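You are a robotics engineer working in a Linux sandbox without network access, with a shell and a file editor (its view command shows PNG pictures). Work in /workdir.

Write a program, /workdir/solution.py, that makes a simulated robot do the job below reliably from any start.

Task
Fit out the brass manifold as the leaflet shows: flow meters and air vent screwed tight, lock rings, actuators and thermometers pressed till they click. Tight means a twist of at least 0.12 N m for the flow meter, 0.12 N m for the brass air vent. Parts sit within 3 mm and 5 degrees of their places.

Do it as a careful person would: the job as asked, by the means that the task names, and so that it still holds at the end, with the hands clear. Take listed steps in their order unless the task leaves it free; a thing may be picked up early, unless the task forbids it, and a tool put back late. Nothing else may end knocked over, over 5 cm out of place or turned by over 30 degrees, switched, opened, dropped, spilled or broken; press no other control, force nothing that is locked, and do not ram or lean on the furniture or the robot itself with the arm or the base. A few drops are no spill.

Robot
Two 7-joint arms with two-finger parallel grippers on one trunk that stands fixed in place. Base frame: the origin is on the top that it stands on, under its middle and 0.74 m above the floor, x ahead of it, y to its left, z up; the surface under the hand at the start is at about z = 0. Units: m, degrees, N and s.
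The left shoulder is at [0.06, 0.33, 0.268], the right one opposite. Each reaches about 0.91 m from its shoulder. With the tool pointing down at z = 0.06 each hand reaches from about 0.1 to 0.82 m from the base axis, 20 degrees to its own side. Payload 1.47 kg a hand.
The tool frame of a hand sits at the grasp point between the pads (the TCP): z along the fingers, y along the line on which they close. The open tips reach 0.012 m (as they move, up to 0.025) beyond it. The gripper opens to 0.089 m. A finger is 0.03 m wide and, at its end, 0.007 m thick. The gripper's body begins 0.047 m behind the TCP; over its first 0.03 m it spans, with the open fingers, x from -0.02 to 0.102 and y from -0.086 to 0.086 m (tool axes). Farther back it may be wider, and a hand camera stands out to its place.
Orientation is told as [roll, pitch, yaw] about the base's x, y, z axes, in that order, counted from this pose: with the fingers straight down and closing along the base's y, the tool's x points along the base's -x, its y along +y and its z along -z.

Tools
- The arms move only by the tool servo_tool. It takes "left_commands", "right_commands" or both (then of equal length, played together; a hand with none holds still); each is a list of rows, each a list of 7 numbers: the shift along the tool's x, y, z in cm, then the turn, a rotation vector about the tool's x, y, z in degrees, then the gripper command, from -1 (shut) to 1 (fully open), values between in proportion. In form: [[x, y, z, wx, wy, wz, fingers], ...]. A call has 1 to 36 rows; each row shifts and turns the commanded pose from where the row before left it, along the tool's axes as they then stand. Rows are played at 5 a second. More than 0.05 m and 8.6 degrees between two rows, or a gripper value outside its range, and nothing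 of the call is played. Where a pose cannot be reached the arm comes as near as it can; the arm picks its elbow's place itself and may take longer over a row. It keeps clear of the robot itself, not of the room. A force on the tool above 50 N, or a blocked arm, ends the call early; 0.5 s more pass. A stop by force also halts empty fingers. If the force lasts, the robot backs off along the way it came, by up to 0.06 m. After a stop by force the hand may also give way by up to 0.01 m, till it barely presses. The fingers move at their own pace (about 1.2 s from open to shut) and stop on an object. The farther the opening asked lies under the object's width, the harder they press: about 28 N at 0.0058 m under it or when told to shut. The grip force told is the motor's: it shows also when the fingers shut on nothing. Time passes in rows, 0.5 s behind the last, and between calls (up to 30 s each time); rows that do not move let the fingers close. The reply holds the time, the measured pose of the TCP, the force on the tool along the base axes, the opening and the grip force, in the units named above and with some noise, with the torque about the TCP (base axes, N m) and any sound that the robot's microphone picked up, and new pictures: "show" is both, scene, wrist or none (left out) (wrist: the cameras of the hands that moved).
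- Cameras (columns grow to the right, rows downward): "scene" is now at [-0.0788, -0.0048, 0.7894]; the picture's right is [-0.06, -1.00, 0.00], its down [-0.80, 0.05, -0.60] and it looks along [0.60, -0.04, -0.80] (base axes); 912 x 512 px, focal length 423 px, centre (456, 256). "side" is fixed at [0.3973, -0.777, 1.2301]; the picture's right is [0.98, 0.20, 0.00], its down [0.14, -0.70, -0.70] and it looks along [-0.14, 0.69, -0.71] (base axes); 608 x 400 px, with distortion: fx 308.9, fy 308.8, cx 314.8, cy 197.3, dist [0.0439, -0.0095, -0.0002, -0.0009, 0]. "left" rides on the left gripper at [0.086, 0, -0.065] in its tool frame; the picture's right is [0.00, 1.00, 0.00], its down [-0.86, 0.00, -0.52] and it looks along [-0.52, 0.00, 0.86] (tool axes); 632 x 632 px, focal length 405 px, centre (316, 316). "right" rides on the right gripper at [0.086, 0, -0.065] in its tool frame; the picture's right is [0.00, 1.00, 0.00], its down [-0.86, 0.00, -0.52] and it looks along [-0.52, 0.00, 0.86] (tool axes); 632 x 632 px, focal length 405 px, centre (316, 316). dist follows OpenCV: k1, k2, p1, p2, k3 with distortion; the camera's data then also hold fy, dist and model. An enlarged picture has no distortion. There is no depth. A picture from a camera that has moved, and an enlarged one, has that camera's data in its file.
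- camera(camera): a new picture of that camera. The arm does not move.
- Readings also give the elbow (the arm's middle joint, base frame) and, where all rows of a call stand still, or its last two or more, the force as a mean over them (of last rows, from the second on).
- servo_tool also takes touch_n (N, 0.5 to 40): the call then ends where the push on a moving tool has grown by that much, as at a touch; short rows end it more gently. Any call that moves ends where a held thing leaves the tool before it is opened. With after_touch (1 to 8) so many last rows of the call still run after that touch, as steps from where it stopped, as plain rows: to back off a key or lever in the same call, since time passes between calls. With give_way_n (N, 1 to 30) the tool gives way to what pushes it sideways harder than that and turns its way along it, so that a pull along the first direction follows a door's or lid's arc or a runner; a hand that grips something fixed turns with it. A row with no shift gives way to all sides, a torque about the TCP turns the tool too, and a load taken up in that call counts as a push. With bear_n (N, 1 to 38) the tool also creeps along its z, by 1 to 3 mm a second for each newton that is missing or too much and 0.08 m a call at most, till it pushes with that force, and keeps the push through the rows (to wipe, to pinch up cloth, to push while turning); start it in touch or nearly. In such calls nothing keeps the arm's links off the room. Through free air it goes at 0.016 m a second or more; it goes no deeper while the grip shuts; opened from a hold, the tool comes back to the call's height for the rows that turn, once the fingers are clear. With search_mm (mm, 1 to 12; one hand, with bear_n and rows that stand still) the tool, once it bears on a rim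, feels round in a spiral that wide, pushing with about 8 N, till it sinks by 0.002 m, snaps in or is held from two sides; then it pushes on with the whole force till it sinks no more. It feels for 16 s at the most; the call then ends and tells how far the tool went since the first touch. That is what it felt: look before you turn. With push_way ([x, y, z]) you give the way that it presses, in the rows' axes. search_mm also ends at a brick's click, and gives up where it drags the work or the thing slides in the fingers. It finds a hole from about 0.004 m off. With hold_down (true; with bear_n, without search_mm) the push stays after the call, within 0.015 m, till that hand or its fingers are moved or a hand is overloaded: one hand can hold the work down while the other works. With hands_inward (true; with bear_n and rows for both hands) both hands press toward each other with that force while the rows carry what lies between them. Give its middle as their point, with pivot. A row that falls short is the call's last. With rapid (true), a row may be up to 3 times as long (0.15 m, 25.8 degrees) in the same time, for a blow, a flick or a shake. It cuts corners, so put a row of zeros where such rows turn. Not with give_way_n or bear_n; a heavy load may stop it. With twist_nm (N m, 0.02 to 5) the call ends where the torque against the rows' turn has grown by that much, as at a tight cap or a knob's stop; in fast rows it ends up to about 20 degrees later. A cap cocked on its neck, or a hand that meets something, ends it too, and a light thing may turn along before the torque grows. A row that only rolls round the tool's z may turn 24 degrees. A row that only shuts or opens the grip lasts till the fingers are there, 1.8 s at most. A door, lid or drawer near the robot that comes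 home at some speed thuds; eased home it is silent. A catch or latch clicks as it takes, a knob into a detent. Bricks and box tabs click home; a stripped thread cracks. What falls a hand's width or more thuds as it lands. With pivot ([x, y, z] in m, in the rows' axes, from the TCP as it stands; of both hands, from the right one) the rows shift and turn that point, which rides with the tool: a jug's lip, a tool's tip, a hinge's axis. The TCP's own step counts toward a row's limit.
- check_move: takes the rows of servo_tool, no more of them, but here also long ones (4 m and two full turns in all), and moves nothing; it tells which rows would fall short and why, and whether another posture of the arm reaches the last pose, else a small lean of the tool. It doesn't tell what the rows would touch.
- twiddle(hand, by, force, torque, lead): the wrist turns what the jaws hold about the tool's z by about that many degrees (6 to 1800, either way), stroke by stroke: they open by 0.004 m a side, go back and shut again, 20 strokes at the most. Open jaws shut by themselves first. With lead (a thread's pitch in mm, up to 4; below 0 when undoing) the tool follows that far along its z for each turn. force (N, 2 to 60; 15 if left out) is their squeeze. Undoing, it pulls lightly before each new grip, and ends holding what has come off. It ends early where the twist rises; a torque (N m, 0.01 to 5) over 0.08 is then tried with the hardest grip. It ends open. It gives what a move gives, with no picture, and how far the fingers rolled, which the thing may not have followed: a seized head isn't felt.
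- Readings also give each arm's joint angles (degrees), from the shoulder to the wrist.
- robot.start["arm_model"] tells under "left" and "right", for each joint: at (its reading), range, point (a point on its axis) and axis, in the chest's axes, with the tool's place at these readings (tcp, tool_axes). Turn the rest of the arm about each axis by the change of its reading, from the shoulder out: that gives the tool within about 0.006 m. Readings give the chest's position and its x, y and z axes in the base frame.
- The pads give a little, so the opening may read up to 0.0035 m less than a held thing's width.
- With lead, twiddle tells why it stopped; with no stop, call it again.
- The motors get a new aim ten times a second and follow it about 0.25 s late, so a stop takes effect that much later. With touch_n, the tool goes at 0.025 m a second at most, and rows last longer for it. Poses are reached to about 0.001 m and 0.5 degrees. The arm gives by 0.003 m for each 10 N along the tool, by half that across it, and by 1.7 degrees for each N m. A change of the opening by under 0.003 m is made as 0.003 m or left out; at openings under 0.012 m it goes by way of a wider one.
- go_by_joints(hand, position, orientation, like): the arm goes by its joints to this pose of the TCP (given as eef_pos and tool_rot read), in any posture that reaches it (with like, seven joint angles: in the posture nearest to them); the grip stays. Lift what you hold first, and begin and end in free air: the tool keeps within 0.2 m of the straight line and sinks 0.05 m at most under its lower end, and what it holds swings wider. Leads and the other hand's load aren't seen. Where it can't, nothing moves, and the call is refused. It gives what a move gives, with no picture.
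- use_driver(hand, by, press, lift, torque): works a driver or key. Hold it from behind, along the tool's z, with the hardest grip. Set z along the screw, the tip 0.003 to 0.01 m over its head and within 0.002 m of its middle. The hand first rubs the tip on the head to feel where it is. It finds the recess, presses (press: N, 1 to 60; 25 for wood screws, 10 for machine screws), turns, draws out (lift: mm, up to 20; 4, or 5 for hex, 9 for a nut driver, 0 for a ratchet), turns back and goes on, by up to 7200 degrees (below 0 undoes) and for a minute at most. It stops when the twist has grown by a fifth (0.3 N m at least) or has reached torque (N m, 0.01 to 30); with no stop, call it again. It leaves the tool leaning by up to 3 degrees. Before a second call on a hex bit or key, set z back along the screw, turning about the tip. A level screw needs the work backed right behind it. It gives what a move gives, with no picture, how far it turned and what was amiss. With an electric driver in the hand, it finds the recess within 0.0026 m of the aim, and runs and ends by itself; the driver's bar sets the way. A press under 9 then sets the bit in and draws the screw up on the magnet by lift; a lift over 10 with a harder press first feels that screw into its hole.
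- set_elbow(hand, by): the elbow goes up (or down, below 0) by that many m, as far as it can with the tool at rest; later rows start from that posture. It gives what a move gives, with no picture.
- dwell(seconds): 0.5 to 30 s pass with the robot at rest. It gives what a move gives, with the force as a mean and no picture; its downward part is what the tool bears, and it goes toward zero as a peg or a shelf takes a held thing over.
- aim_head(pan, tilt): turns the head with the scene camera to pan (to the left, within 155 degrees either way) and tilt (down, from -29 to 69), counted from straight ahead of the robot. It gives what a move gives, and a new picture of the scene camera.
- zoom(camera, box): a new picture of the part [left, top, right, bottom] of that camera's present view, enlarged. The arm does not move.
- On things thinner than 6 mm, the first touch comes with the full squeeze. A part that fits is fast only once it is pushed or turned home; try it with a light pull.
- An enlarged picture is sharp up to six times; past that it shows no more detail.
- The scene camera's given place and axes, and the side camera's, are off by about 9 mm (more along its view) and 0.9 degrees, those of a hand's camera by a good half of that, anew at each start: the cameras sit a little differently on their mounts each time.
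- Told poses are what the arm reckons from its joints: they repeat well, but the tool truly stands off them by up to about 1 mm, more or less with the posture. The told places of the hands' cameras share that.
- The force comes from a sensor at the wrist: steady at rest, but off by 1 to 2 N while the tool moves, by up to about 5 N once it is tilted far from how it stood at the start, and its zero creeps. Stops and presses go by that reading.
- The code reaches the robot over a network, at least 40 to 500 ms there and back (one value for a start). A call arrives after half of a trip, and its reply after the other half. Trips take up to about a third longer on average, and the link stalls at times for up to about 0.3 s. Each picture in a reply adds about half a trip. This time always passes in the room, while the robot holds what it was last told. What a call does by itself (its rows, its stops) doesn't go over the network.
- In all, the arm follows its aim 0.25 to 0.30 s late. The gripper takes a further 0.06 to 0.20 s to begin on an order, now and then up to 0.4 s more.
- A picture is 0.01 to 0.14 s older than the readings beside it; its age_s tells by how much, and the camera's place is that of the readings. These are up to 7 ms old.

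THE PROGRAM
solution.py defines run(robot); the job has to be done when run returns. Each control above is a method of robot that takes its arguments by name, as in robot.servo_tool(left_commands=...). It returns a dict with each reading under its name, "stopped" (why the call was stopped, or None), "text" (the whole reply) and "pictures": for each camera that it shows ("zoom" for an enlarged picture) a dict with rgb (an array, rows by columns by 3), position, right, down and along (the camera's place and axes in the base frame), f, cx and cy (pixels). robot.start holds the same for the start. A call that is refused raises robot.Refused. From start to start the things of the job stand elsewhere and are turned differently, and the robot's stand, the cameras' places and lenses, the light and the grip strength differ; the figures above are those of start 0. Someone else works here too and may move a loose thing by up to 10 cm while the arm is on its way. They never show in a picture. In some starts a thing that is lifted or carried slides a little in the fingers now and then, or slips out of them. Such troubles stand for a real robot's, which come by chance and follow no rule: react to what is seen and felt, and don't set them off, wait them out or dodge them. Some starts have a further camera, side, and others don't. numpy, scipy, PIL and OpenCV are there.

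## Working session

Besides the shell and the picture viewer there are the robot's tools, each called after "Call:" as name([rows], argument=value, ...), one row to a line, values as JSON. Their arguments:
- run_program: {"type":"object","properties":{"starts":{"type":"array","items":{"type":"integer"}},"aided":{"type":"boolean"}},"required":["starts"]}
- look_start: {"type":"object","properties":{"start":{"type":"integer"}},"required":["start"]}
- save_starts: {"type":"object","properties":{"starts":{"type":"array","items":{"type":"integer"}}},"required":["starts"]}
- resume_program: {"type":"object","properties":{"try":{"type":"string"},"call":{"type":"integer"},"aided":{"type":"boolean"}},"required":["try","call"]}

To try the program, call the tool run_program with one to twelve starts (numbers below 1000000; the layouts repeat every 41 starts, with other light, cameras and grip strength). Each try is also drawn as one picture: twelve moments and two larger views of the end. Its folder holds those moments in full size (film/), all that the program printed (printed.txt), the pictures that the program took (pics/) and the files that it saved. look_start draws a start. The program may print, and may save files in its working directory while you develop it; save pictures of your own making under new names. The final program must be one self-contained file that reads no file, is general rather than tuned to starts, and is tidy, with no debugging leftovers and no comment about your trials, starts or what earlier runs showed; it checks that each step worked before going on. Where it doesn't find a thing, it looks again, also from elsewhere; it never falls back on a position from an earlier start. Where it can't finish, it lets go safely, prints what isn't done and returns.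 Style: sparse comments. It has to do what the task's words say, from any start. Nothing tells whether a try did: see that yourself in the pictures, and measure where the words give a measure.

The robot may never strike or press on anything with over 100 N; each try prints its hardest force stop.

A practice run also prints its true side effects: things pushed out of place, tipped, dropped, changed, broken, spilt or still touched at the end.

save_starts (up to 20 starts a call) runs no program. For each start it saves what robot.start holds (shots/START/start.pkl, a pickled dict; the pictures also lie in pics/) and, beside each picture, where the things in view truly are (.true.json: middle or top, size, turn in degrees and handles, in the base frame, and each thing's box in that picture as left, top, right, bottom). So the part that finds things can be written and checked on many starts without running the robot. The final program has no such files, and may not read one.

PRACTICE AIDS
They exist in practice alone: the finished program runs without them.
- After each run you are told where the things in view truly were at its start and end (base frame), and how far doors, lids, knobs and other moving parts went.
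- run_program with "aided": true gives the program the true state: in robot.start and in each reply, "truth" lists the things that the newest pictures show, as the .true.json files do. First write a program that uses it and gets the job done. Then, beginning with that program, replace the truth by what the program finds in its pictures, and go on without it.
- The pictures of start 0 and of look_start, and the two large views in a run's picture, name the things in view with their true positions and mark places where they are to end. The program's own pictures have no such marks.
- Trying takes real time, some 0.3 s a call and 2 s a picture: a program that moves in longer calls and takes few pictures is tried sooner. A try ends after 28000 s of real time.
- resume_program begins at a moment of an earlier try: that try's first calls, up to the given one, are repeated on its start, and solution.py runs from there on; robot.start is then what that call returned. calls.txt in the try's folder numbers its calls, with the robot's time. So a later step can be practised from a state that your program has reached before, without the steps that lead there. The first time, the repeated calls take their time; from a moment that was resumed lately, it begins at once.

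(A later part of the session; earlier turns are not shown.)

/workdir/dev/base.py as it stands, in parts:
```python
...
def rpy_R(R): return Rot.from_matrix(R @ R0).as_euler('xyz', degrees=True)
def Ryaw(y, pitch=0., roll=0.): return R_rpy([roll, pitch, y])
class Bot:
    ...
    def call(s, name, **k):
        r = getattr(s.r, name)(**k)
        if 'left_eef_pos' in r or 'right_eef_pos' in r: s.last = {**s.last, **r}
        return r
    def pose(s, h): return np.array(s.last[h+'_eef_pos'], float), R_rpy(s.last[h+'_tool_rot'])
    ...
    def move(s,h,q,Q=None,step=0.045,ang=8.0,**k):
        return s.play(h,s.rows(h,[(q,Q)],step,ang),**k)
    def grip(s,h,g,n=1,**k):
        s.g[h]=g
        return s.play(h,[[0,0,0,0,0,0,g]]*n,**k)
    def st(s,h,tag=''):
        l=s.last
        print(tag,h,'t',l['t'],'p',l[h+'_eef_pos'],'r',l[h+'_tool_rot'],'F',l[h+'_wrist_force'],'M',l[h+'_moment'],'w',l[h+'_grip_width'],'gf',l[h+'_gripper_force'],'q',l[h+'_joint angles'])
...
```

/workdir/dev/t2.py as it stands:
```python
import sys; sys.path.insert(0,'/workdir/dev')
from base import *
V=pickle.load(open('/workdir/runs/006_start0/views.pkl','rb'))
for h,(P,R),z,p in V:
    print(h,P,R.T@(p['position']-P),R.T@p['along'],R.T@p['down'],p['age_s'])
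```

```bash
cd /workdir; cat > dev/fit.py <<'EOF'
import sys; sys.path.insert(0,'/workdir/dev')
from base import *
from scipy.optimize import least_squares
th=np.radians(31.15)
MP=np.array([0.086,0,-0.065]); 
MR=np.array([[0,1,0],[-np.cos(th),0,-np.sin(th)],[-np.sin(th),0,np.cos(th)]]).T
def camof(view,he,mode=0):
    h,(P,R),z,p=view
    Rc=np.array([p['right'],p['down'],p['along']]).T
    u,_,vt=np.linalg.svd(Rc); Rc=u@vt
    Rt=Rc@MR.T
    pos=(P+Rt@MP) if mode==0 else p['position']
    return pos+Rt@he[:3], Rt@Rot.from_rotvec(he[3:6]).as_matrix()@MR, p['f']*(1+(he[6] if len(he)>6 else 0)),p['cx'],p['cy']
def proj(cam,X):
    c,R,f,cx,cy=cam; Y=(X-c)@R
    return np.stack([cx+f*Y[...,0]/Y[...,2],cy+f*Y[...,1]/Y[...,2]],-1)
def edges(img,uv,nrm,rad,step=0.5):
    t=np.arange(-rad,rad+1e-6,step)
    tan=np.stack([-nrm[:,1],nrm[:,0]],1)
    prof=0
    for o in (-1,0,1):
        P=uv[:,None]+t[None,:,None]*nrm[:,None]+o*tan[:,None]-0.5
        prof=prof+cv2.remap(img,P[...,0].astype('f4'),P[...,1].astype('f4'),cv2.INTER_LINEAR,borderMode=cv2.BORDER_REPLICATE)/3
    g=np.linalg.norm(prof[:,2:]-prof[:,:-2],axis=2)/(2*step); t=t[1:-1]
    pk=(g[:,1:-1]>=g[:,2:])&(g[:,1:-1]>g[:,:-2])
    sc=np.where(pk,g[:,1:-1]*np.exp(-0.5*(t[1:-1]/(0.7*rad))**2),0)
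    k=sc.argmax(1)+1; i=np.arange(len(k))
    a,b,c=g[i,k-1],g[i,k],g[i,k+1]
    off=t[k]+step*0.5*(a-c)/np.minimum(a-2*b+c,-1e-6)
    return off,np.where(sc.max(1)>0,b,0)
def prep(rgb,s=0.7): return cv2.GaussianBlur(rgb.astype('f4'),(0,0),s)
def circ(c,r,a): return np.asarray(c)+r*np.stack([np.cos(a),np.sin(a),0*a],1)
def fingermask(uv):
    return ~((uv[:,1]>400)&((uv[:,0]<175)|(uv[:,0]>455)))&(uv[:,0]>5)&(uv[:,0]<627)&(uv[:,1]>5)&(uv[:,1]<627)
EOF
cat > dev/ba1.py <<'EOF'
from fit import *
V=pickle.load(open('/workdir/runs/006_start0/views.pkl','rb'))
V=[v for i,v in enumerate(V) if i not in (6,7,12)]
mode=int(sys.argv[1])
names=[];x0=[]
def add(n,c,r): names.append(n); x0.append([c[0]+0.47,c[1],c[2],r])
for i,y in enumerate([-0.05,0,0.05,0.115]):
    add(f'port{i}o',[-0.0525,y,0.102],0.015); add(f'port{i}i',[-0.0525,y,0.102],0.009)
for i,y in enumerate([-0.05,0,0.05]): add(f'valve{i}',[0.0525,y,0.108],0.013)
for x in (-0.0525,0.0525):
    add(f'well{x}o',[x,-0.115,0.109],0.011); add(f'well{x}i',[x,-0.115,0.109],0.0045)
for x in (-0.075,0.005,0.085): add(f'act{x}',[x,0.225,0.066],0.011)
for x in (-0.01,0.07): add(f'th{x}',[x,0.315,0.052],0.018)
for x in (-0.05,0.015,0.08): add(f'ring{x}i',[x,-0.305,0.026],0.009)
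x0=np.array(x0); n=len(x0)
imgs=[prep(v[3]['rgb']) for v in V]
he={'right':np.zeros(7),'left':np.zeros(7)}
A=np.linspace(0,2*np.pi,32,endpoint=False)
X=x0.copy()
def pack(): return np.r_[X.ravel(),he['right'],he['left']]
def unpack(x): return x[:4*n].reshape(n,4),{'right':x[4*n:4*n+7],'left':x[4*n+7:]}
import os
if os.path.exists('/tmp/ba1.npy'): X,he=unpack(np.load('/tmp/ba1.npy'))
else:
    he['right'][:3]=[0,0,0]
for it,rad in enumerate(eval(sys.argv[2])):
    obs=[]
    for vi,v in enumerate(V):
        cam=camof(v,he[v[0]],mode); J=[];AA=[];T=[];N=[]
        for j in range(n):
            if np.linalg.norm(X[j,:3]-cam[0])>0.36 or ((X[j,:3]-cam[0])@cam[1])[2]<0.05: continue
            uv=proj(cam,circ(X[j,:3],X[j,3],A)); uv2=proj(cam,circ(X[j,:3],X[j,3]+1e-4,A)); tn=proj(cam,circ(X[j,:3],X[j,3],A+1e-3))-uv
            nr=np.stack([tn[:,1],-tn[:,0]],1); nr/=np.linalg.norm(nr,axis=1)[:,None]
            m=fingermask(uv)
            if m.sum()<20: continue
            off,s=edges(imgs[vi],uv,nr,rad); m&=s>5
            J+=[j]*m.sum(); AA+=list(A[m]); T+=list((uv+off[:,None]*nr)[m]); N+=list(nr[m])
        if J: obs.append((vi,np.array(J),np.array(AA),np.array(T),np.array(N)))
    def res(x):
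        X,he=unpack(x); out=[]
        for vi,J,AA,T,N in obs:
            cam=camof(V[vi],he[V[vi][0]],mode)
            P=X[J,:3]+X[J,3:]*np.stack([np.cos(AA),np.sin(AA),0*AA],1)
            out.append(((proj(cam,P)-T)*N).sum(1))
        out.append(((X-x0)/[0.02,0.02,0.02,0.01]).ravel())
        k=[i for i,nm in enumerate(names) if nm[:3] in('act','rin') or nm[:2]=='th']
        out.append(((X[k,:2]-x0[k,:2])/0.0005).ravel())
        for h in he: out.append(he[h]/[.01,.01,.01,.02,.02,.02,1e-5])
        return np.concatenate(out)
    r=least_squares(res,pack(),loss='cauchy',f_scale=max(0.4,rad/6),x_scale=1e-3,max_nfev=15)
    X,he=unpack(r.x); print(rad,np.median(np.abs(r.fun)),he)
np.save('/tmp/ba1.npy',pack())
for nm,x in zip(names,X): print(nm,(x-[0.47,0,0,0])*1000)
ims=[]
for vi,v in enumerate(V):
    im=cv2.resize(v[3]['rgb'][...,::-1],None,fx=1,fy=1).copy(); cam=camof(v,he[v[0]],mode)
    for j in range(n):
        if ((X[j,:3]-cam[0])@cam[1])[2]<0.05: continue
        uv=proj(cam,circ(X[j,:3],X[j,3],A))-0.5
        cv2.polylines(im,[(uv*16).astype(np.int32)],True,(0,255,0),1,cv2.LINE_AA,4)
    ims.append(im)
cv2.imwrite('/workdir/v/a.png',np.vstack([np.hstack([ims[i] for i in (1,2,4)]),np.hstack([ims[i] for i in (6,9,11)])]))
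EOF
cd dev; rm -f /tmp/ba1.npy; time python3 ba1.py 0 "[10,8,6,4,3,2.5,2.5]"
```

```text
10 2.002605130676542 {'right': array([ 0.0001, -0.0024, -0.0036, -0.0126,  0.008 , -0.0091, -0.    ]), 'left': array([ 0.0017, -0.0001, -0.009 , -0.002 ,  0.0279,  0.003 , -0.    ])}
8 0.9627342611059404 {'right': array([ 0.0004, -0.0024, -0.0049, -0.013 ,  0.0114, -0.0148, -0.    ]), 'left': array([ 0.0054, -0.0009, -0.0061, -0.0004,  0.0123, -0.0034, -0.    ])}
6 0.677869490239272 {'right': array([ 0.0016, -0.0018, -0.0049, -0.0115,  0.0097, -0.0147, -0.    ]), 'left': array([ 0.0064, -0.0012, -0.0041,  0.    ,  0.0062, -0.006 , -0.    ])}
4 0.4407512049520075 {'right': array([ 0.0023, -0.0014, -0.0046, -0.0116,  0.0085, -0.0128, -0.    ]), 'left': array([ 0.0062, -0.0013, -0.004 ,  0.0001,  0.0069, -0.0074,  0.    ])}
3 0.34563924546089436 {'right': array([ 0.0025, -0.0013, -0.0045, -0.0116,  0.0086, -0.0124, -0.    ]), 'left': array([ 0.0061, -0.0014, -0.0041,  0.0001,  0.008 , -0.009 ,  0.    ])}
2.5 0.28855723239975833 {'right': array([ 0.0027, -0.0012, -0.0045, -0.0116,  0.0089, -0.0121, -0.    ]), 'left': array([ 0.0054, -0.0015, -0.0032,  0.0007,  0.0096, -0.011 ,  0.    ])}
2.5 0.2718081055229903 {'right': array([ 0.003 , -0.0011, -0.0044, -0.0115,  0.0092, -0.012 , -0.    ]), 'left': array([ 0.0049, -0.0016, -0.0024,  0.0009,  0.0106, -0.0124,  0.    ])}
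port0o [-53.9709 -49.1955 101.8377  14.9823]
port0i [-53.8904 -49.2115 101.7376   8.3462]
port1o [-54.1448   0.6194 101.6941  15.01  ]
port1i [-54.122    0.6276 101.6161   8.336 ]
port2o [-54.3693  50.4849 101.6447  15.0003]
port2i [-58.1945  51.4902 100.3016  11.8247]
port3o [-54.8485 115.6904 103.2499  14.8741]
port3i [-54.8401 115.7345 103.2222   8.2681]
valve0 [ 53.5865 -48.2431 106.9833  14.3317]
valve1 [ 53.842    0.4657 106.4494  14.2415]
valve2 [ 55.0534  51.1426 108.6063  11.6726]
well-0.0525o [ -53.6475 -114.9799  109.7594   11.0745]
well-0.0525i [ -54.13   -115.9718  105.2758    4.5695]
well0.0525o [  52.7619 -114.1452  109.4519    7.7428]
well0.0525i [  48.9976 -112.4112  109.4318    3.707 ]
act-0.075 [-74.8458 224.2623  65.5308  10.0409]
act0.005 [  4.9666 224.5755  65.1236  10.3475]
act0.085 [ 84.9538 224.8986  64.9672  10.7244]
th-0.01 [ -9.9255 314.5229  52.9889  17.1657]
th0.07 [ 70.067  314.7073  53.0162  17.2062]
ring-0.05i [ -49.9004 -305.0545   23.5369   11.281 ]
ring0.015i [  15.5783 -302.7464   26.6155   11.4526]
ring0.08i [  80.0065 -302.1216   28.0481   11.2333]
real	0m13.588s
user	0m24.538s
sys	0m0.257s
```

View /workdir/v/a.png

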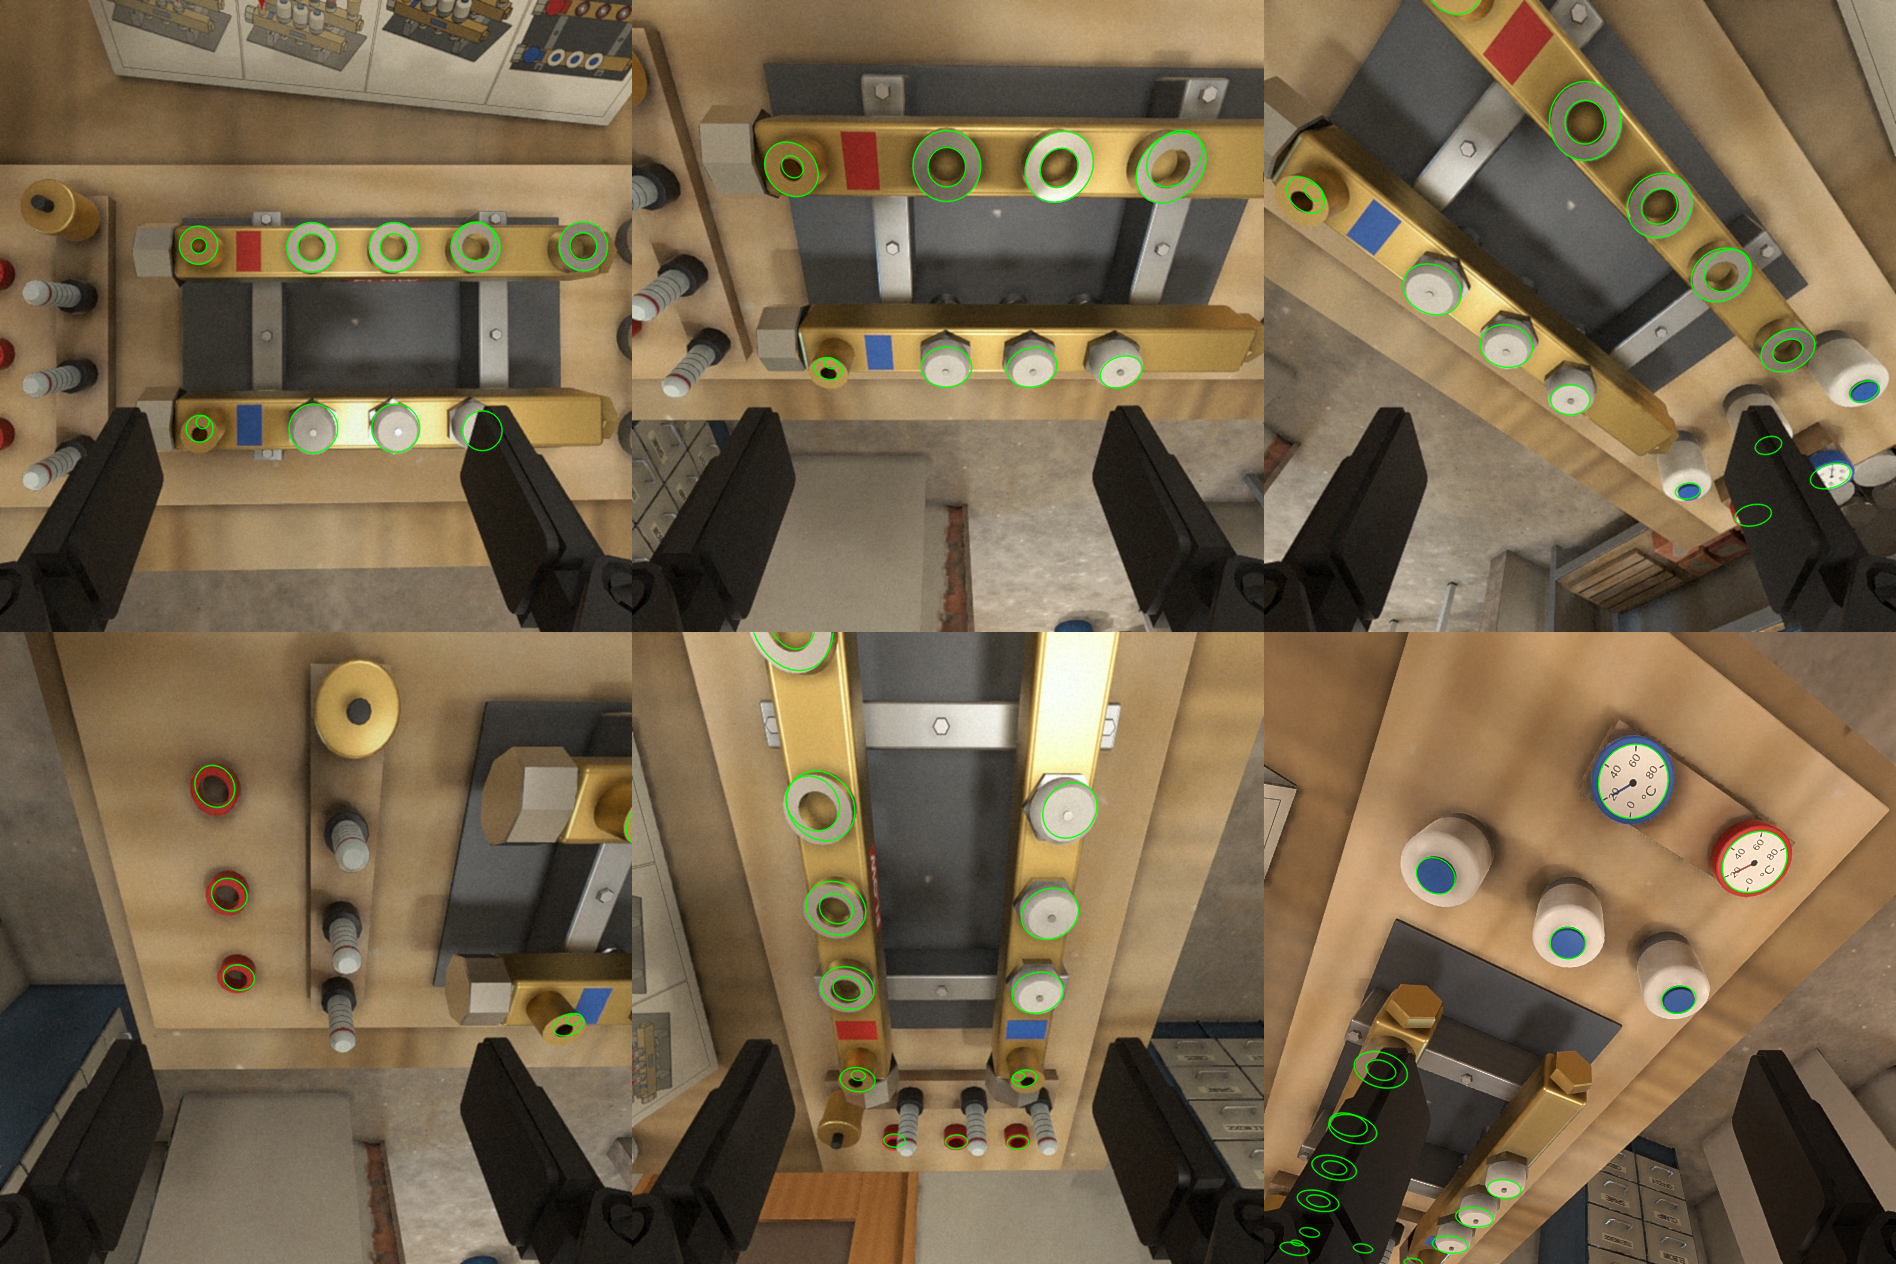

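```bash
cd /workdir; cat > dev/kin.py <<'EOF'
class Kin:
    def __init__(s, start, h):
        m = start['arm_model'][h]
        C = np.array(start['chest axes'], float).T; c = np.array(start['chest position'], float)
        s.at = np.radians(m['at']); s.lim = np.radians(m['range'])
        s.pt = np.array(m['point']) @ C.T + c
        s.ax = np.array(m['axis']) @ C.T; s.ax /= np.linalg.norm(s.ax, axis=1)[:, None]
        s.tcp = C @ np.array(m['tcp']) + c
        u,_,vt=np.linalg.svd(C @ np.array(m['tool_axes']).T); s.R = u@vt
    def fk(s, q):
        R = np.eye(3); t = np.zeros(3); P = np.zeros((7, 3)); A = np.zeros((7, 3))
        Q = Rot.from_rotvec(s.ax * (q - s.at)[:, None]).as_matrix()
        for i in range(7):
            P[i] = R @ s.pt[i] + t; A[i] = R @ s.ax[i]
            t = t + R @ (s.pt[i] - Q[i] @ s.pt[i]); R = R @ Q[i]
        return R @ s.tcp + t, R @ s.R, P, A
    def ik(s, p, R, q, rest=None, n=60):
        q = np.array(q, float)
        for _ in range(n):
            p0, R0_, P, A = s.fk(q)
            e = np.r_[p - p0, 0.2 * Rot.from_matrix(R @ R0_.T).as_rotvec()]
            J = np.vstack([np.cross(A, p0 - P).T, 0.2 * A.T])
            Ji = J.T @ np.linalg.inv(J @ J.T + 1e-4 * np.eye(6))
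            d = Ji @ e
            if rest is not None:
                z = np.zeros(7); z[2] = rest - q[2]
                d += (np.eye(7) - Ji @ J) @ z * 0.5
            if np.abs(d).max() < 1e-4: break
            q = np.clip(q + d * min(1, 0.3 / np.abs(d).max()), s.lim[:, 0], s.lim[:, 1])
        return q, np.linalg.norm(e)
EOF
cat > dev/t3.py <<'EOF'
exec(open('/workdir/dev/base.py').read()); exec(open('/workdir/dev/kin.py').read())
d=pickle.load(open('/workdir/shots/0/start.pkl','rb'))
for h,sg in (('right',-1),('left',1)):
    k=Kin(d,h)
    p,R,P,A=k.fk(np.zeros(7)); print(h,'zero',p,rpy_R(R)); print(P); print(A)
    for p in ([0.47,0.33*sg,0.15],[0.47,0,0.15],[0.6,0,0.15],[0.7,0.2*sg,0.15]):
        for yaw in (0,90,179,-90):
            q,e=k.ik(np.array(p),Ryaw(yaw),np.radians([0,10,0,90,0,80,0]),rest=0)
            print(p,yaw,np.degrees(q).round(1),round(e,4))
k=Kin(d,'right')
for q,p in (([-55.6, 99.6, 123.6, 122.9, -79.6, 123.3, -112.5],[0.469, -0.2496, 0.2011]),([39.3, 44.4, -34.2, 41.7, 34.3, 127.8, -158.7],[0.4997, -0.05, 0.32]),([-19.5, 80.8, 111.7, 98.1, -77.0, 109.8, -7.2],[0.4708, -0.0001, 0.22])):
    print(k.fk(np.radians(q))[0]-p)
import glob
for s in range(41):
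    try: d=pickle.load(open(f'/workdir/shots/{s}/start.pkl','rb'))
    except: continue
    print(s,d['left_joint angles'],d['right_joint angles'],d['left_tool_rot'],d['right_tool_rot'],d['arm_model']['left']['point'][0],d['chest position'])
EOF
python3 dev/t3.py
```

```text
right zero [-0.0412 -0.33    1.1502] [-179.994     0.0012   -0.008 ]
[[ 0.0599 -0.3299  0.2678]
 [ 0.0599 -0.3299  0.2678]
 [ 0.0599 -0.3299  0.5608]
 [ 0.1123 -0.3299  0.5608]
 [ 0.0348 -0.3299  0.9034]
 [ 0.0348 -0.3299  0.9034]
 [-0.0412 -0.3299  1.0004]]
[[ 0.      0.      1.    ]
 [ 0.0001  1.      0.    ]
 [-0.0001 -0.      1.    ]
 [ 0.0001  1.      0.    ]
 [ 0.     -0.      1.    ]
 [ 0.      1.      0.0001]
 [ 0.     -0.0001  1.    ]]
[0.47, -0.33, 0.15] 0 [ -0.9  -5.2   0.9 136.5   0.1  48.8 175. ] 0.017
[0.47, -0.33, 0.15] 90 [  0.   -5.2  -0.  136.5  -0.   48.8  90. ] 0.0
[0.47, -0.33, 0.15] 179 [  0.   -5.3  -0.  136.5  -0.   48.7   1. ] 0.0
[0.47, -0.33, 0.15] -90 [ -0.   -5.3   0.  136.5   0.   48.8 -90. ] 0.0
[0.47, 0, 0.15] 0 [ 56.9  16.2 -19.6 110.8   6.8  54.1 175. ] 0.1362
[0.47, 0, 0.15] 90 [ 38.8  15.4   0.  110.8  -0.   53.8 128.8] 0.0
[0.47, 0, 0.15] 179 [ 38.8  15.3   0.  110.9  -0.   53.8  39.8] 0.0
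[0.47, 0, 0.15] -90 [ 38.8  15.3   0.  110.9  -0.   53.8 -51.2] 0.0
[0.6, 0, 0.15] 0 [ 46.7  37.7 -21.4  79.3  14.3  65.6 175. ] 0.0993
[0.6, 0, 0.15] 90 [ 31.4  35.9   0.   79.6  -0.   64.5 121.4] 0.0
[0.6, 0, 0.15] 179 [31.4 35.9  0.  79.6 -0.  64.5 32.4] 0.0
[0.6, 0, 0.15] -90 [ 31.4  35.9   0.   79.6  -0.   64.5 -58.6] 0.0
[0.7, -0.2, 0.15] 0 [ 17.7  41.1  -9.5  71.6   6.8  67.8 175. ] 0.0452
[0.7, -0.2, 0.15] 90 [ 11.5  40.7  -0.   71.7   0.   67.6 101.5] 0.0
[0.7, -0.2, 0.15] 179 [11.5 40.7  0.  71.7 -0.  67.6 12.5] 0.0
[0.7, -0.2, 0.15] -90 [ 11.5  40.7   0.   71.7  -0.   67.6 -78.5] 0.0
left zero [-0.0411  0.3301  1.1501] [-179.9997   -0.0029    0.0006]
[[ 0.0599  0.3301  0.2678]
 [ 0.0599  0.3301  0.2678]
 [ 0.0599  0.3301  0.5609]
 [ 0.1124  0.3301  0.5608]
 [ 0.0348  0.33    0.9033]
 [ 0.0348  0.33    0.9033]
 [-0.0411  0.3301  1.0003]]
[[ 0.      0.     -1.    ]
 [ 0.      1.      0.    ]
 [ 0.0001 -0.     -1.    ]
 [-0.      1.      0.    ]
 [ 0.0001  0.0001 -1.    ]
 [-0.0001  1.      0.0001]
 [ 0.0001  0.     -1.    ]]
[0.47, 0.33, 0.15] 0 [   0.9   -5.2   -0.9  136.5   -0.1   48.7 -175. ] 0.0171
[0.47, 0.33, 0.15] 90 [ -0.   -5.2   0.  136.5   0.   48.7 -90. ] 0.0
[0.47, 0.33, 0.15] 179 [  0.   -5.2   0.  136.5   0.   48.7  -1. ] 0.0
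[0.47, 0.33, 0.15] -90 [  0.   -5.2  -0.  136.5   0.   48.7  90. ] 0.0
[0.47, 0, 0.15] 0 [  38.8   15.4    0.   110.8    0.    53.8 -141.2] 0.0
[0.47, 0, 0.15] 90 [ 38.8  15.4   0.  110.8   0.   53.8 -51.2] 0.0
[0.47, 0, 0.15] 179 [ 38.8  15.4   0.  110.8  -0.   53.8  37.8] 0.0
[0.47, 0, 0.15] -90 [ 38.8  15.4   0.  110.8   0.   53.8 128.8] 0.0
[0.6, 0, 0.15] 0 [  31.4   35.9    0.    79.6   -0.    64.5 -148.6] 0.0
[0.6, 0, 0.15] 90 [ 31.4  35.9   0.   79.6  -0.   64.5 -58.6] 0.0
[0.6, 0, 0.15] 179 [31.4 36.   0.  79.5 -0.  64.5 30.4] 0.0
[0.6, 0, 0.15] -90 [ 31.4  36.    0.   79.5  -0.   64.5 121.4] 0.0
[0.7, 0.2, 0.15] 0 [  11.5   40.7    0.    71.7   -0.    67.6 -168.5] 0.0
[0.7, 0.2, 0.15] 90 [ 11.5  40.7   0.   71.7  -0.   67.6 -78.5] 0.0
[0.7, 0.2, 0.15] 179 [11.5 40.7  0.  71.6 -0.  67.6 10.5] 0.0
[0.7, 0.2, 0.15] -90 [ 11.5  40.8  -0.   71.6   0.   67.6 101.5] 0.0
[-0.0003 -0.     -0.0004]
[ 0.0002  0.     -0.0001]
[-0.      0.0001 -0.0007]
0 [61.4, -25.7, -23.2, 121.6, -9.9, 82.4, -138.5] [65.2, -28.9, -25.3, 115.4, -11.9, 91.0, -137.6] [-0.1, 0.0, -0.1] [0.1, -0.1, 0.1] [0.06, 0.33, 0.0] [-0.0001, 0.0001, 0.2678]
1 [52.5, -28.9, -17.2, 118.6, -8.0, 89.4, -142.7] [60.6, -23.7, -22.2, 119.6, -8.8, 82.6, -138.7] [-0.1, 0.2, -0.1] [0.0, 0.0, 0.0] [0.06, 0.33, 0.0] [0.0002, 0.0001, 0.2682]
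2 [37.9, -21.4, -15.9, 124.7, -5.9, 76.1, -155.5] [60.7, -24.8, -22.0, 114.2, -8.9, 88.9, -139.2] [0.0, 0.1, 0.0] [0.2, 0.0, -0.1] [0.06, 0.33, 0.0] [0.0, 0.0, 0.2681]
3 [40.1, -19.8, -5.5, 111.0, -1.8, 88.7, -145.0] [61.2, -34.5, -24.2, 125.3, -13.4, 86.9, -138.4] [0.0, 0.0, 0.0] [0.0, 0.1, 0.0] [0.06, 0.33, 0.0] [-0.0, -0.0, 0.268]
4 [51.7, -21.2, -15.0, 123.1, -5.5, 77.5, -141.2] [63.3, -25.3, -23.7, 113.2, -9.9, 90.2, -138.4] [0.0, 0.0, -0.1] [0.0, 0.0, 0.0] [0.06, 0.33, 0.0] [0.0, 0.0001, 0.268]
5 [67.3, -20.6, -37.9, 119.6, -12.8, 77.3, -146.0] [56.9, -22.5, -19.2, 119.8, -7.3, 81.6, -139.8] [0.0, 0.1, 0.0] [0.0, 0.0, 0.0] [0.06, 0.33, 0.0] [-0.0, 0.0001, 0.268]
6 [53.0, -29.7, -18.2, 124.6, -8.8, 83.9, -141.8] [59.9, -23.4, -21.5, 118.3, -8.4, 83.8, -139.1] [-0.1, 0.0, 0.3] [-0.1, 0.1, 0.0] [0.06, 0.33, 0.0] [0.0001, -0.0001, 0.268]
7 [37.9, -21.7, -16.1, 125.7, -6.1, 75.2, -155.5] [57.6, -26.1, -20.2, 118.5, -8.8, 86.3, -140.2] [0.0, 0.0, 0.1] [-0.1, 0.0, 0.1] [0.06, 0.33, 0.0] [-0.0001, 0.0002, 0.268]
8 [93.5, -39.6, -61.2, 114.9, -33.9, 87.3, -139.2] [67.0, -37.4, -50.1, 122.1, -27.8, 84.7, -153.8] [-0.1, 0.0, 0.1] [0.0, 0.0, 0.0] [0.06, 0.33, 0.0] [0.0001, 0.0, 0.268]
9 [74.3, -22.7, -50.9, 120.2, -18.0, 75.3, -149.5] [80.3, -30.9, -48.1, 123.7, -22.9, 79.1, -138.8] [0.0, 0.0, 0.1] [0.0, 0.0, 0.0] [0.06, 0.33, 0.0] [0.0, -0.0001, 0.268]
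10 [51.9, -21.5, -15.3, 122.4, -5.6, 78.4, -141.2] [61.9, -27.7, -23.2, 116.9, -10.6, 89.0, -138.7] [0.0, 0.0, 0.0] [-0.1, 0.0, 0.0] [0.06, 0.33, 0.0] [0.0002, -0.0, 0.2682]
11 [61.2, -30.9, -23.4, 120.7, -11.8, 88.1, -138.8] [63.5, -31.2, -24.9, 120.3, -12.6, 88.6, -137.8] [0.0, 0.0, 0.1] [0.0, 0.0, 0.0] [0.06, 0.33, 0.0] [0.0001, 0.0001, 0.268]
12 [49.3, -26.2, -14.7, 123.0, -6.4, 82.5, -143.0] [108.8, -38.6, -78.9, 90.3, -38.0, 96.6, -152.2] [0.0, 0.0, 0.1] [0.1, -0.1, -0.1] [0.06, 0.33, 0.0] [-0.0, 0.0001, 0.2678]
13 [61.6, -27.7, -23.7, 122.8, -10.9, 83.1, -138.4] [65.3, -29.3, -25.3, 113.5, -12.1, 93.2, -137.7] [0.0, 0.0, 0.0] [0.1, -0.1, 0.0] [0.06, 0.33, 0.0] [-0.0, 0.0001, 0.268]
14 [52.4, -22.0, -15.4, 113.7, -5.7, 87.5, -141.6] [62.0, -31.5, -24.9, 126.4, -12.7, 82.7, -137.7] [-0.1, 0.0, 0.1] [0.1, 0.0, -0.3] [0.06, 0.33, 0.0] [-0.0001, 0.0002, 0.2682]
15 [52.9, -25.6, -16.7, 116.7, -7.2, 88.0, -142.0] [64.4, -26.0, -24.4, 111.8, -10.5, 92.1, -138.2] [0.0, 0.0, 0.0] [-0.1, 0.0, 0.0] [0.06, 0.33, 0.0] [-0.0, 0.0001, 0.2681]
16 [62.1, -33.9, -24.8, 125.0, -13.4, 86.5, -137.9] [58.7, -24.0, -20.6, 117.3, -8.3, 85.4, -139.6] [0.0, 0.1, 0.1] [0.0, 0.0, 0.0] [0.06, 0.33, 0.0] [0.0001, 0.0, 0.2679]
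18 [61.8, -30.4, -24.0, 122.3, -11.9, 85.9, -138.3] [58.7, -24.9, -20.7, 118.3, -8.6, 85.2, -139.7] [0.0, 0.0, 0.1] [0.0, 0.0, 0.1] [0.06, 0.33, 0.0] [-0.0, -0.0001, 0.268]
19 [52.8, -27.5, -17.1, 118.9, -8.0, 87.8, -142.3] [79.3, -33.9, -46.2, 122.5, -24.0, 83.1, -138.6] [0.3, 0.1, -0.1] [0.0, 0.0, 0.0] [0.06, 0.33, 0.0] [0.0, 0.0, 0.268]
20 [63.8, -26.6, -25.4, 123.7, -11.2, 80.7, -137.3] [-78.7, 9.2, 39.2, 94.4, -6.0, 78.6, 141.3] [0.0, 0.0, 0.0] [0.0, 0.1, 0.0] [0.06, 0.33, 0.0] [0.0001, -0.0001, 0.268]
21 [59.5, -22.4, -20.7, 111.2, -7.8, 89.8, -139.6] [58.5, -24.3, -20.3, 114.8, -8.3, 88.2, -139.9] [0.0, -0.1, 0.1] [0.0, -0.1, 0.0] [0.06, 0.33, 0.0] [-0.0, -0.0001, 0.268]
22 [60.5, -24.7, -21.7, 113.0, -8.9, 90.1, -139.4] [-39.0, -14.8, -3.4, 110.3, -1.0, 84.3, 137.6] [0.0, 0.0, 0.1] [-0.2, -0.1, 0.3] [0.06, 0.33, 0.0] [-0.0001, 0.0, 0.2681]
23 [61.5, -27.3, -23.7, 123.6, -10.8, 81.9, -138.3] [-45.6, 7.3, 2.9, 92.9, -0.4, 79.8, 137.3] [0.0, 0.0, 0.0] [0.0, 0.0, 0.1] [0.06, 0.33, 0.0] [0.0, -0.0001, 0.268]
24 [51.9, -25.1, -15.8, 113.7, -6.7, 90.6, -142.6] [-39.9, 7.4, -3.4, 92.9, 0.5, 79.8, 136.7] [0.0, 0.0, 0.0] [0.1, 0.0, -0.1] [0.06, 0.33, 0.0] [0.0001, 0.0001, 0.2681]
25 [62.3, -34.9, -25.0, 125.5, -14.0, 86.8, -137.8] [-32.4, 7.8, -11.7, 88.6, 1.6, 83.7, 135.9] [0.0, -0.1, 0.0] [0.0, 0.0, 0.0] [0.06, 0.33, 0.0] [0.0001, 0.0001, 0.268]
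26 [60.8, -25.9, -22.3, 115.1, -9.5, 89.2, -139.2] [79.6, -34.1, -47.1, 124.1, -24.6, 81.4, -138.2] [0.0, 0.1, 0.1] [0.0, -0.1, 0.0] [0.06, 0.33, 0.0] [-0.0001, -0.0001, 0.268]
27 [61.9, -30.8, -24.5, 125.1, -12.4, 83.5, -138.0] [57.3, -21.3, -19.6, 121.6, -6.9, 78.8, -139.6] [0.0, 0.0, 0.1] [0.0, 0.3, -0.1] [0.06, 0.33, 0.0] [-0.0001, 0.0001, 0.2681]
28 [53.1, -24.9, -17.2, 123.5, -7.2, 80.5, -141.3] [54.2, -20.3, -16.6, 120.9, -5.7, 78.7, -140.3] [0.0, 0.0, 0.1] [0.0, 0.0, 0.1] [0.06, 0.33, 0.0] [-0.0, 0.0, 0.2679]
29 [61.1, -23.6, -22.7, 121.5, -9.1, 80.6, -138.4] [81.2, -31.7, -48.3, 122.9, -23.5, 80.4, -138.3] [0.1, 0.0, 0.0] [0.0, 0.0, 0.0] [0.06, 0.33, 0.0] [-0.0, -0.0, 0.2679]
30 [61.7, -30.6, -23.8, 122.2, -11.9, 86.2, -138.4] [81.9, -30.7, -48.7, 122.3, -23.0, 79.9, -138.3] [0.0, -0.1, -0.1] [0.0, -0.1, 0.0] [0.06, 0.33, 0.0] [-0.0001, 0.0001, 0.2681]
31 [59.8, -27.0, -33.1, 122.4, -14.5, 81.0, -148.0] [-42.8, -15.1, -0.1, 113.8, 0.0, 81.4, 137.1] [0.0, 0.0, 0.0] [0.0, 0.0, 0.0] [0.06, 0.33, 0.0] [-0.0001, -0.0001, 0.2681]
32 [-58.4, -32.7, 23.2, 116.7, 12.3, 93.7, 142.3] [31.7, 9.3, 9.2, 92.0, -1.5, 78.8, -138.9] [0.0, 0.0, 0.0] [0.0, 0.0, 0.0] [0.06, 0.33, 0.0] [-0.0001, 0.0, 0.268]
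33 [53.5, -22.5, -16.4, 113.1, -6.2, 88.6, -141.5] [56.3, -19.8, -17.7, 113.1, -5.9, 85.9, -140.0] [0.0, 0.1, 0.0] [0.0, 0.0, 0.0] [0.06, 0.33, 0.0] [0.0003, -0.0, 0.268]
34 [63.0, -24.4, -23.6, 115.7, -9.6, 86.9, -138.2] [-40.9, 7.3, -2.2, 93.4, 0.3, 79.3, 136.8] [0.1, -0.1, 0.0] [0.1, 0.0, 0.0] [0.06, 0.33, 0.0] [0.0001, 0.0002, 0.2679]
35 [-36.8, -39.3, 18.2, 128.0, 11.5, 90.0, 157.5] [88.6, -64.8, -54.7, 108.8, -52.2, 111.0, -147.1] [-0.1, 0.1, 0.0] [0.0, 0.0, -0.1] [0.06, 0.33, 0.0] [0.0, -0.0001, 0.2681]
36 [83.4, -19.1, -50.3, 117.6, -15.1, 75.4, -141.4] [81.1, -28.6, -49.1, 123.5, -21.6, 77.1, -139.1] [0.0, 0.0, 0.0] [0.1, 0.1, 0.0] [0.06, 0.33, 0.0] [-0.0, -0.0, 0.2678]
37 [62.1, -26.1, -23.0, 113.0, -9.9, 91.3, -139.0] [54.4, -19.9, -16.4, 113.2, -5.4, 85.9, -140.6] [0.0, 0.0, 0.0] [0.1, 0.1, 0.0] [0.06, 0.33, 0.0] [-0.0, -0.0001, 0.2678]
38 [39.3, -16.1, -14.6, 120.5, -4.2, 75.2, -153.6] [63.3, -33.4, -24.3, 117.1, -13.1, 93.7, -138.2] [0.0, 0.0, 0.1] [0.0, 0.0, 0.1] [0.06, 0.33, 0.0] [0.0, 0.0001, 0.268]
39 [61.1, -23.6, -22.3, 117.5, -8.8, 84.6, -138.7] [81.9, -30.3, -48.5, 121.3, -22.6, 80.6, -138.5] [0.0, 0.0, 0.1] [0.0, -0.1, 0.0] [0.06, 0.33, 0.0] [-0.0001, 0.0, 0.268]
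40 [57.3, -22.7, -19.7, 121.5, -7.6, 80.1, -139.6] [94.1, -44.6, -56.4, 118.3, -35.8, 90.2, -133.1] [0.0, 0.0, 0.1] [0.0, 0.0, 0.0] [0.06, 0.33, 0.0] [-0.0, 0.0001, 0.2679]
```

```bash
cd /workdir; cat > dev/e2.py <<'EOF'
def G(w): return float(np.clip(2*w/0.089-1,-1,1))
def tip(w): return 0.012+0.055*(np.sqrt(1-(0.645-(0.089-w)/0.11)**2)-0.7643)
def run(robot):
    b=Bot(robot); out=[]
    K={h:Kin(robot.start,h) for h in ('left','right')}
    def goj(h,p,R):
        q,e=K[h].ik(np.array(p),R,np.radians([0,10,0,90,0,80,0]),rest=0)
        r=b.call('go_by_joints',hand=h,position=list(map(float,p)),orientation=list(map(float,rpy_R(R))),like=list(map(float,np.degrees(q))))
        print('goj',np.degrees(q).round(1),e); b.st(h)
    def snap(h,tag,zs=()):
        b.call('dwell',seconds=0.5)
        for z in (None,)+tuple(zs):
            pic=b.pic(h,z); out.append((h,b.pose(h),z,pic,tag,{k:v for k,v in b.last.items() if k!='pictures'}))
    b.move('left',[0.42,0.3,0.38]); b.move('right',[0.42,-0.3,0.38])
    goj('left',[0.5,0.33,0.33],Ryaw(180)); goj('right',[0.5,-0.33,0.33],Ryaw(180))
    for h,o in (('right',-1),('left',1)):
        for p,yaw in (([0.44,0,0.24],180),([0.47,-0.06,0.2],180),([0.47,0.06,0.2],180),([0.47,0.0,0.21],-90),([0.47,0.0,0.21],-135),([0.47,0.0,0.21],135),([0.47,0.0,0.21],90)):
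            if yaw==-90 or yaw==135: b.move(h,b.pose(h)[0],Ryaw(180))
            b.move(h,p,Ryaw(yaw)); b.st(h,'cal'); snap(h,'cal')
        b.move(h,[0.47,0.26*o,0.2],Ryaw(180)); snap(h,'cal')
        b.move(h,[0.5,0.33*o,0.3],Ryaw(180))
    def show(h,o,name,p,w,ztip):
        s=-1 if h=='right' else 1
        z=ztip+tip(w)
        b.g[h]=G(w+0.014)
        b.move(h,[p[0],p[1],0.2],Ryaw(180)); b.move(h,[p[0],p[1],z+0.06]); snap(h,name+' above')
        b.move(h,[p[0],p[1],z],Ryaw(180),step=0.02); b.st(h,'down')
        b.grip(h,-1); b.st(h,name+' gripped'); snap(h,name+' gripped')
        b.move(h,[p[0],p[1],z+0.04],Ryaw(180),step=0.01); b.st(h,'lift')
        b.move(h,[p[0],p[1],0.25],Ryaw(180))
        b.move(h,[0.55,0.1*s,0.30],Ryaw(180)); snap(h,name+' held',[[166,300,466,600]])
        snap(o,name+' side',[[216,216,416,416]])
        b.move(h,[0.55,0.1*s,0.30],Ryaw(-90 if h=='right' else 90)); snap(o,name+' side2',[[216,216,416,416]])
        b.move(h,[p[0],p[1],0.25],Ryaw(180)); b.move(h,[p[0],p[1],z+0.04],Ryaw(180))
        r=b.move(h,[p[0],p[1],z+0.0005],Ryaw(180),step=0.005,touch_n=5); b.st(h,'back')
        b.grip(h,G(w+0.014)); b.move(h,[p[0],p[1],0.2],Ryaw(180))
    def observer(o):
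        s=1 if o=='left' else -1
        R=Ryaw(-90*s,-58.85) 
        c=np.array([0.55,0.12*s,0.275]); p=c-R@np.array([0.086,0,-0.065])
        b.move(o,[0.55,0.3*s,0.35],Ryaw(90*s))
        return
    # observer: camera on the far side of its hand, hand tilted so the camera looks level
    def observer(o):
        s=1 if o=='left' else -1
        R=Rot.from_euler('z',-90*s,degrees=True).as_matrix()@Ryaw(0,-58.85)
        c=np.array([0.55,0.12*s,0.275]); p=c-R@np.array([0.086,0,-0.065])
        b.g[o]=1
        b.move(o,[0.55,0.25*s,0.38],Ryaw(-90*s)); b.move(o,p,R); b.st(o,'observer')
    observer('left')
    show('right','left','meter',[0.5,-0.23],0.026,0.030)
    show('right','left','vent',[0.38,-0.23],0.038,0.045)
    show('right','left','ring',[0.485,-0.305],0.027,0.014)
    b.move('left',[0.55,0.3,0.38],Ryaw(-90)); b.move('left',[0.5,0.3,0.3],Ryaw(180))
    observer('right')
    show('left','right','act',[0.475,0.225],0.043,0.040)
    show('left','right','therm',[0.54,0.315],0.041,0.040)
    pickle.dump(out,open('views.pkl','wb'))
EOF
cat dev/base.py dev/kin.py dev/e2.py > solution.py
```

```text
(no output)
```

Call:
run_program(starts=[0], aided=true)

```text
start 0: the program ran to its end; ended at 259 s after 194 calls; force stops 0; side effects: none; picture: runs/007_start0/film.png
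truly, at the start (base frame, m): red lock ring middle [0.55, -0.305, 0.019], turned 90.0 degrees; flow meter middle [0.56, -0.23, 0.05], turned 90.0 degrees; flow meter middle [0.5, -0.23, 0.05], turned 90.0 degrees; white actuator middle [0.395, 0.225, 0.039], turned 90.0 degrees; red lock ring middle [0.485, -0.305, 0.019], turned 90.0 degrees; red lock ring middle [0.42, -0.305, 0.019], turned 90.0 degrees; brass air vent middle [0.38, -0.23, 0.047], turned 90.0 degrees; flow meter middle [0.44, -0.23, 0.05], turned 90.0 degrees; white actuator middle [0.555, 0.225, 0.039], turned 90.0 degrees; red thermometer middle [0.54, 0.315, 0.036], turned 90.0 degrees; white actuator middle [0.475, 0.225, 0.039], turned 90.0 degrees; blue thermometer middle [0.46, 0.315, 0.036], turned 90.0 degrees; brass manifold middle [0.47, -0.004, 0.061], turned 90.0 degrees; manifold leaflet middle [0.177, 0.005, 0.133], turned 84.0 degrees; manifold kit board middle [0.47, 0.0, 0.019], turned 90.0 degrees
truly, at the end (base frame, m): red lock ring middle [0.55, -0.305, 0.019], turned 90.0 degrees; flow meter middle [0.56, -0.23, 0.05], turned 90.0 degrees; flow meter middle [0.499, -0.231, 0.05], turned 90.0 degrees; white actuator middle [0.395, 0.225, 0.039], turned 90.0 degrees; red lock ring middle [0.485, -0.306, 0.019], turned 90.0 degrees; red lock ring middle [0.42, -0.305, 0.019], turned 90.0 degrees; brass air vent middle [0.401, -0.18, 0.03], turned -146.0 degrees; flow meter middle [0.44, -0.23, 0.05], turned 90.0 degrees; white actuator middle [0.555, 0.225, 0.039], turned 90.0 degrees; red thermometer middle [0.539, 0.316, 0.036], turned 90.0 degrees; white actuator middle [0.474, 0.225, 0.039], turned 90.0 degrees; blue thermometer middle [0.46, 0.315, 0.036], turned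 90.0 degrees; brass manifold middle [0.47, -0.003, 0.061], turned 90.0 degrees; manifold kit board middle [0.47, 0.0, 0.019], turned 90.0 degrees; manifold leaflet middle [0.177, 0.005, 0.133], turned 84.0 degrees
.5] M [0.0, 0.08, -0.01] w 0.0053 gf 1.0 q [7.0, -14.7, 10.5, 153.8, 4.4, 40.9, 14.2]
back right t 148.7 p [0.3802, -0.2301, 0.0693] r [-0.3, 0.0, -179.9] F [0.1, 0.3, -0.1] M [-0.04, 0.02, 0.0] w 0.0 gf 22.9 q [-5.2, -8.5, 23.4, 155.8, 6.8, 32.1, 12.1]
down right t 158.5 p [0.4852, -0.3052, 0.0381] r [0.3, -0.2, -180.0] F [0.1, 0.4, -0.2] M [-0.05, 0.02, 0.0] w 0.041 gf 0.0 q [-10.5, 12.5, 13.5, 137.9, -6.3, 30.3, 8.1]
ring gripped right t 160.0 p [0.4852, -0.3051, 0.0382] r [0.3, -0.2, -180.0] F [0.4, 0.2, -0.4] M [-0.02, 0.06, -0.01] w 0.027 gf 28.1 q [-10.5, 12.5, 13.5, 137.9, -6.3, 30.3, 8.1]
lift right t 163.1 p [0.4841, -0.3046, 0.0795] r [-0.2, 0.0, -180.0] F [0.3, 0.1, -0.2] M [-0.02, 0.05, 0.0] w 0.027 gf 27.9 q [-11.3, 6.0, 14.6, 137.5, -2.3, 36.7, 5.0]
back right t 183.0 p [0.4857, -0.3057, 0.0387] r [-0.3, 0.2, -179.9] F [0.3, 0.3, -0.2] M [-0.05, 0.06, 0.0] w 0.027 gf 27.8 q [-22.1, 13.2, 24.4, 138.1, -10.2, 30.0, 10.5]
observer right t 196.6 p [0.5488, -0.019, 0.3166] r [0.6, -58.8, 89.7] F [0.3, 1.1, -0.1] M [-0.04, 0.02, 0.03] w 0.0889 gf 0.1 q [-21.5, 9.9, 39.5, 109.7, 60.9, 59.9, 74.9]
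down left t 201.8 p [0.4755, 0.225, 0.0637] r [-0.2, -0.1, -179.7] F [0.1, 0.2, 0.4] M [-0.04, 0.04, 0.0] w 0.0566 gf 0.0 q [-0.9, 9.0, 15.0, 137.0, -4.4, 34.5, 17.8]
act gripped left t 203.9 p [0.4755, 0.2254, 0.0638] r [0.1, 0.0, -179.7] F [-0.1, 0.3, 0.6] M [-0.02, 0.01, 0.0] w 0.0426 gf 27.6 q [-1.1, 8.9, 15.0, 137.2, -3.9, 34.3, 17.3]
lift left t 206.8 p [0.4747, 0.2246, 0.1038] r [0.1, 0.1, 179.7] F [0.0, 0.3, -0.7] M [-0.04, 0.01, -0.01] w 0.0426 gf 27.0 q [-1.4, 3.2, 15.6, 135.9, -1.2, 41.0, 14.9]
back left t 225.0 p [0.4747, 0.2252, 0.0642] r [0.3, 0.0, -179.7] F [-0.2, 0.1, -0.3] M [-0.01, -0.02, 0.01] w 0.0426 gf 27.5 q [-9.4, 9.1, 23.2, 137.3, -5.8, 34.3, 18.5]
down left t 233.2 p [0.5408, 0.3157, 0.0631] r [0.1, -0.1, -179.9] F [-0.2, 0.2, 0.5] M [-0.02, -0.02, 0.0] w 0.0562 gf 0.0 q [-16.6, 17.6, 18.5, 125.4, -8.8, 38.3, 8.1]
therm gripped left t 235.2 p [0.5408, 0.3156, 0.0634] r [0.0, -0.1, -179.9] F [-0.3, 0.1, 0.6] M [-0.02, -0.03, 0.0] w 0.0407 gf 27.2 q [-16.6, 17.5, 18.5, 125.5, -8.8, 38.2, 8.1]
lift left t 238.3 p [0.5394, 0.3153, 0.1043] r [0.1, -0.1, -179.9] F [-0.2, 0.2, -0.2] M [-0.03, -0.02, 0.0] w 0.0407 gf 27.4 q [-17.3, 12.4, 19.5, 124.4, -5.8, 44.1, 6.0]
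back left t 256.4 p [0.5397, 0.3157, 0.0647] r [-0.3, -0.2, 179.9] F [-0.3, 0.1, 0.0] M [-0.01, -0.04, 0.01] w 0.0407 gf 27.3 q [-21.5, 17.9, 23.6, 125.5, -11.8, 38.8, 10.3]
```

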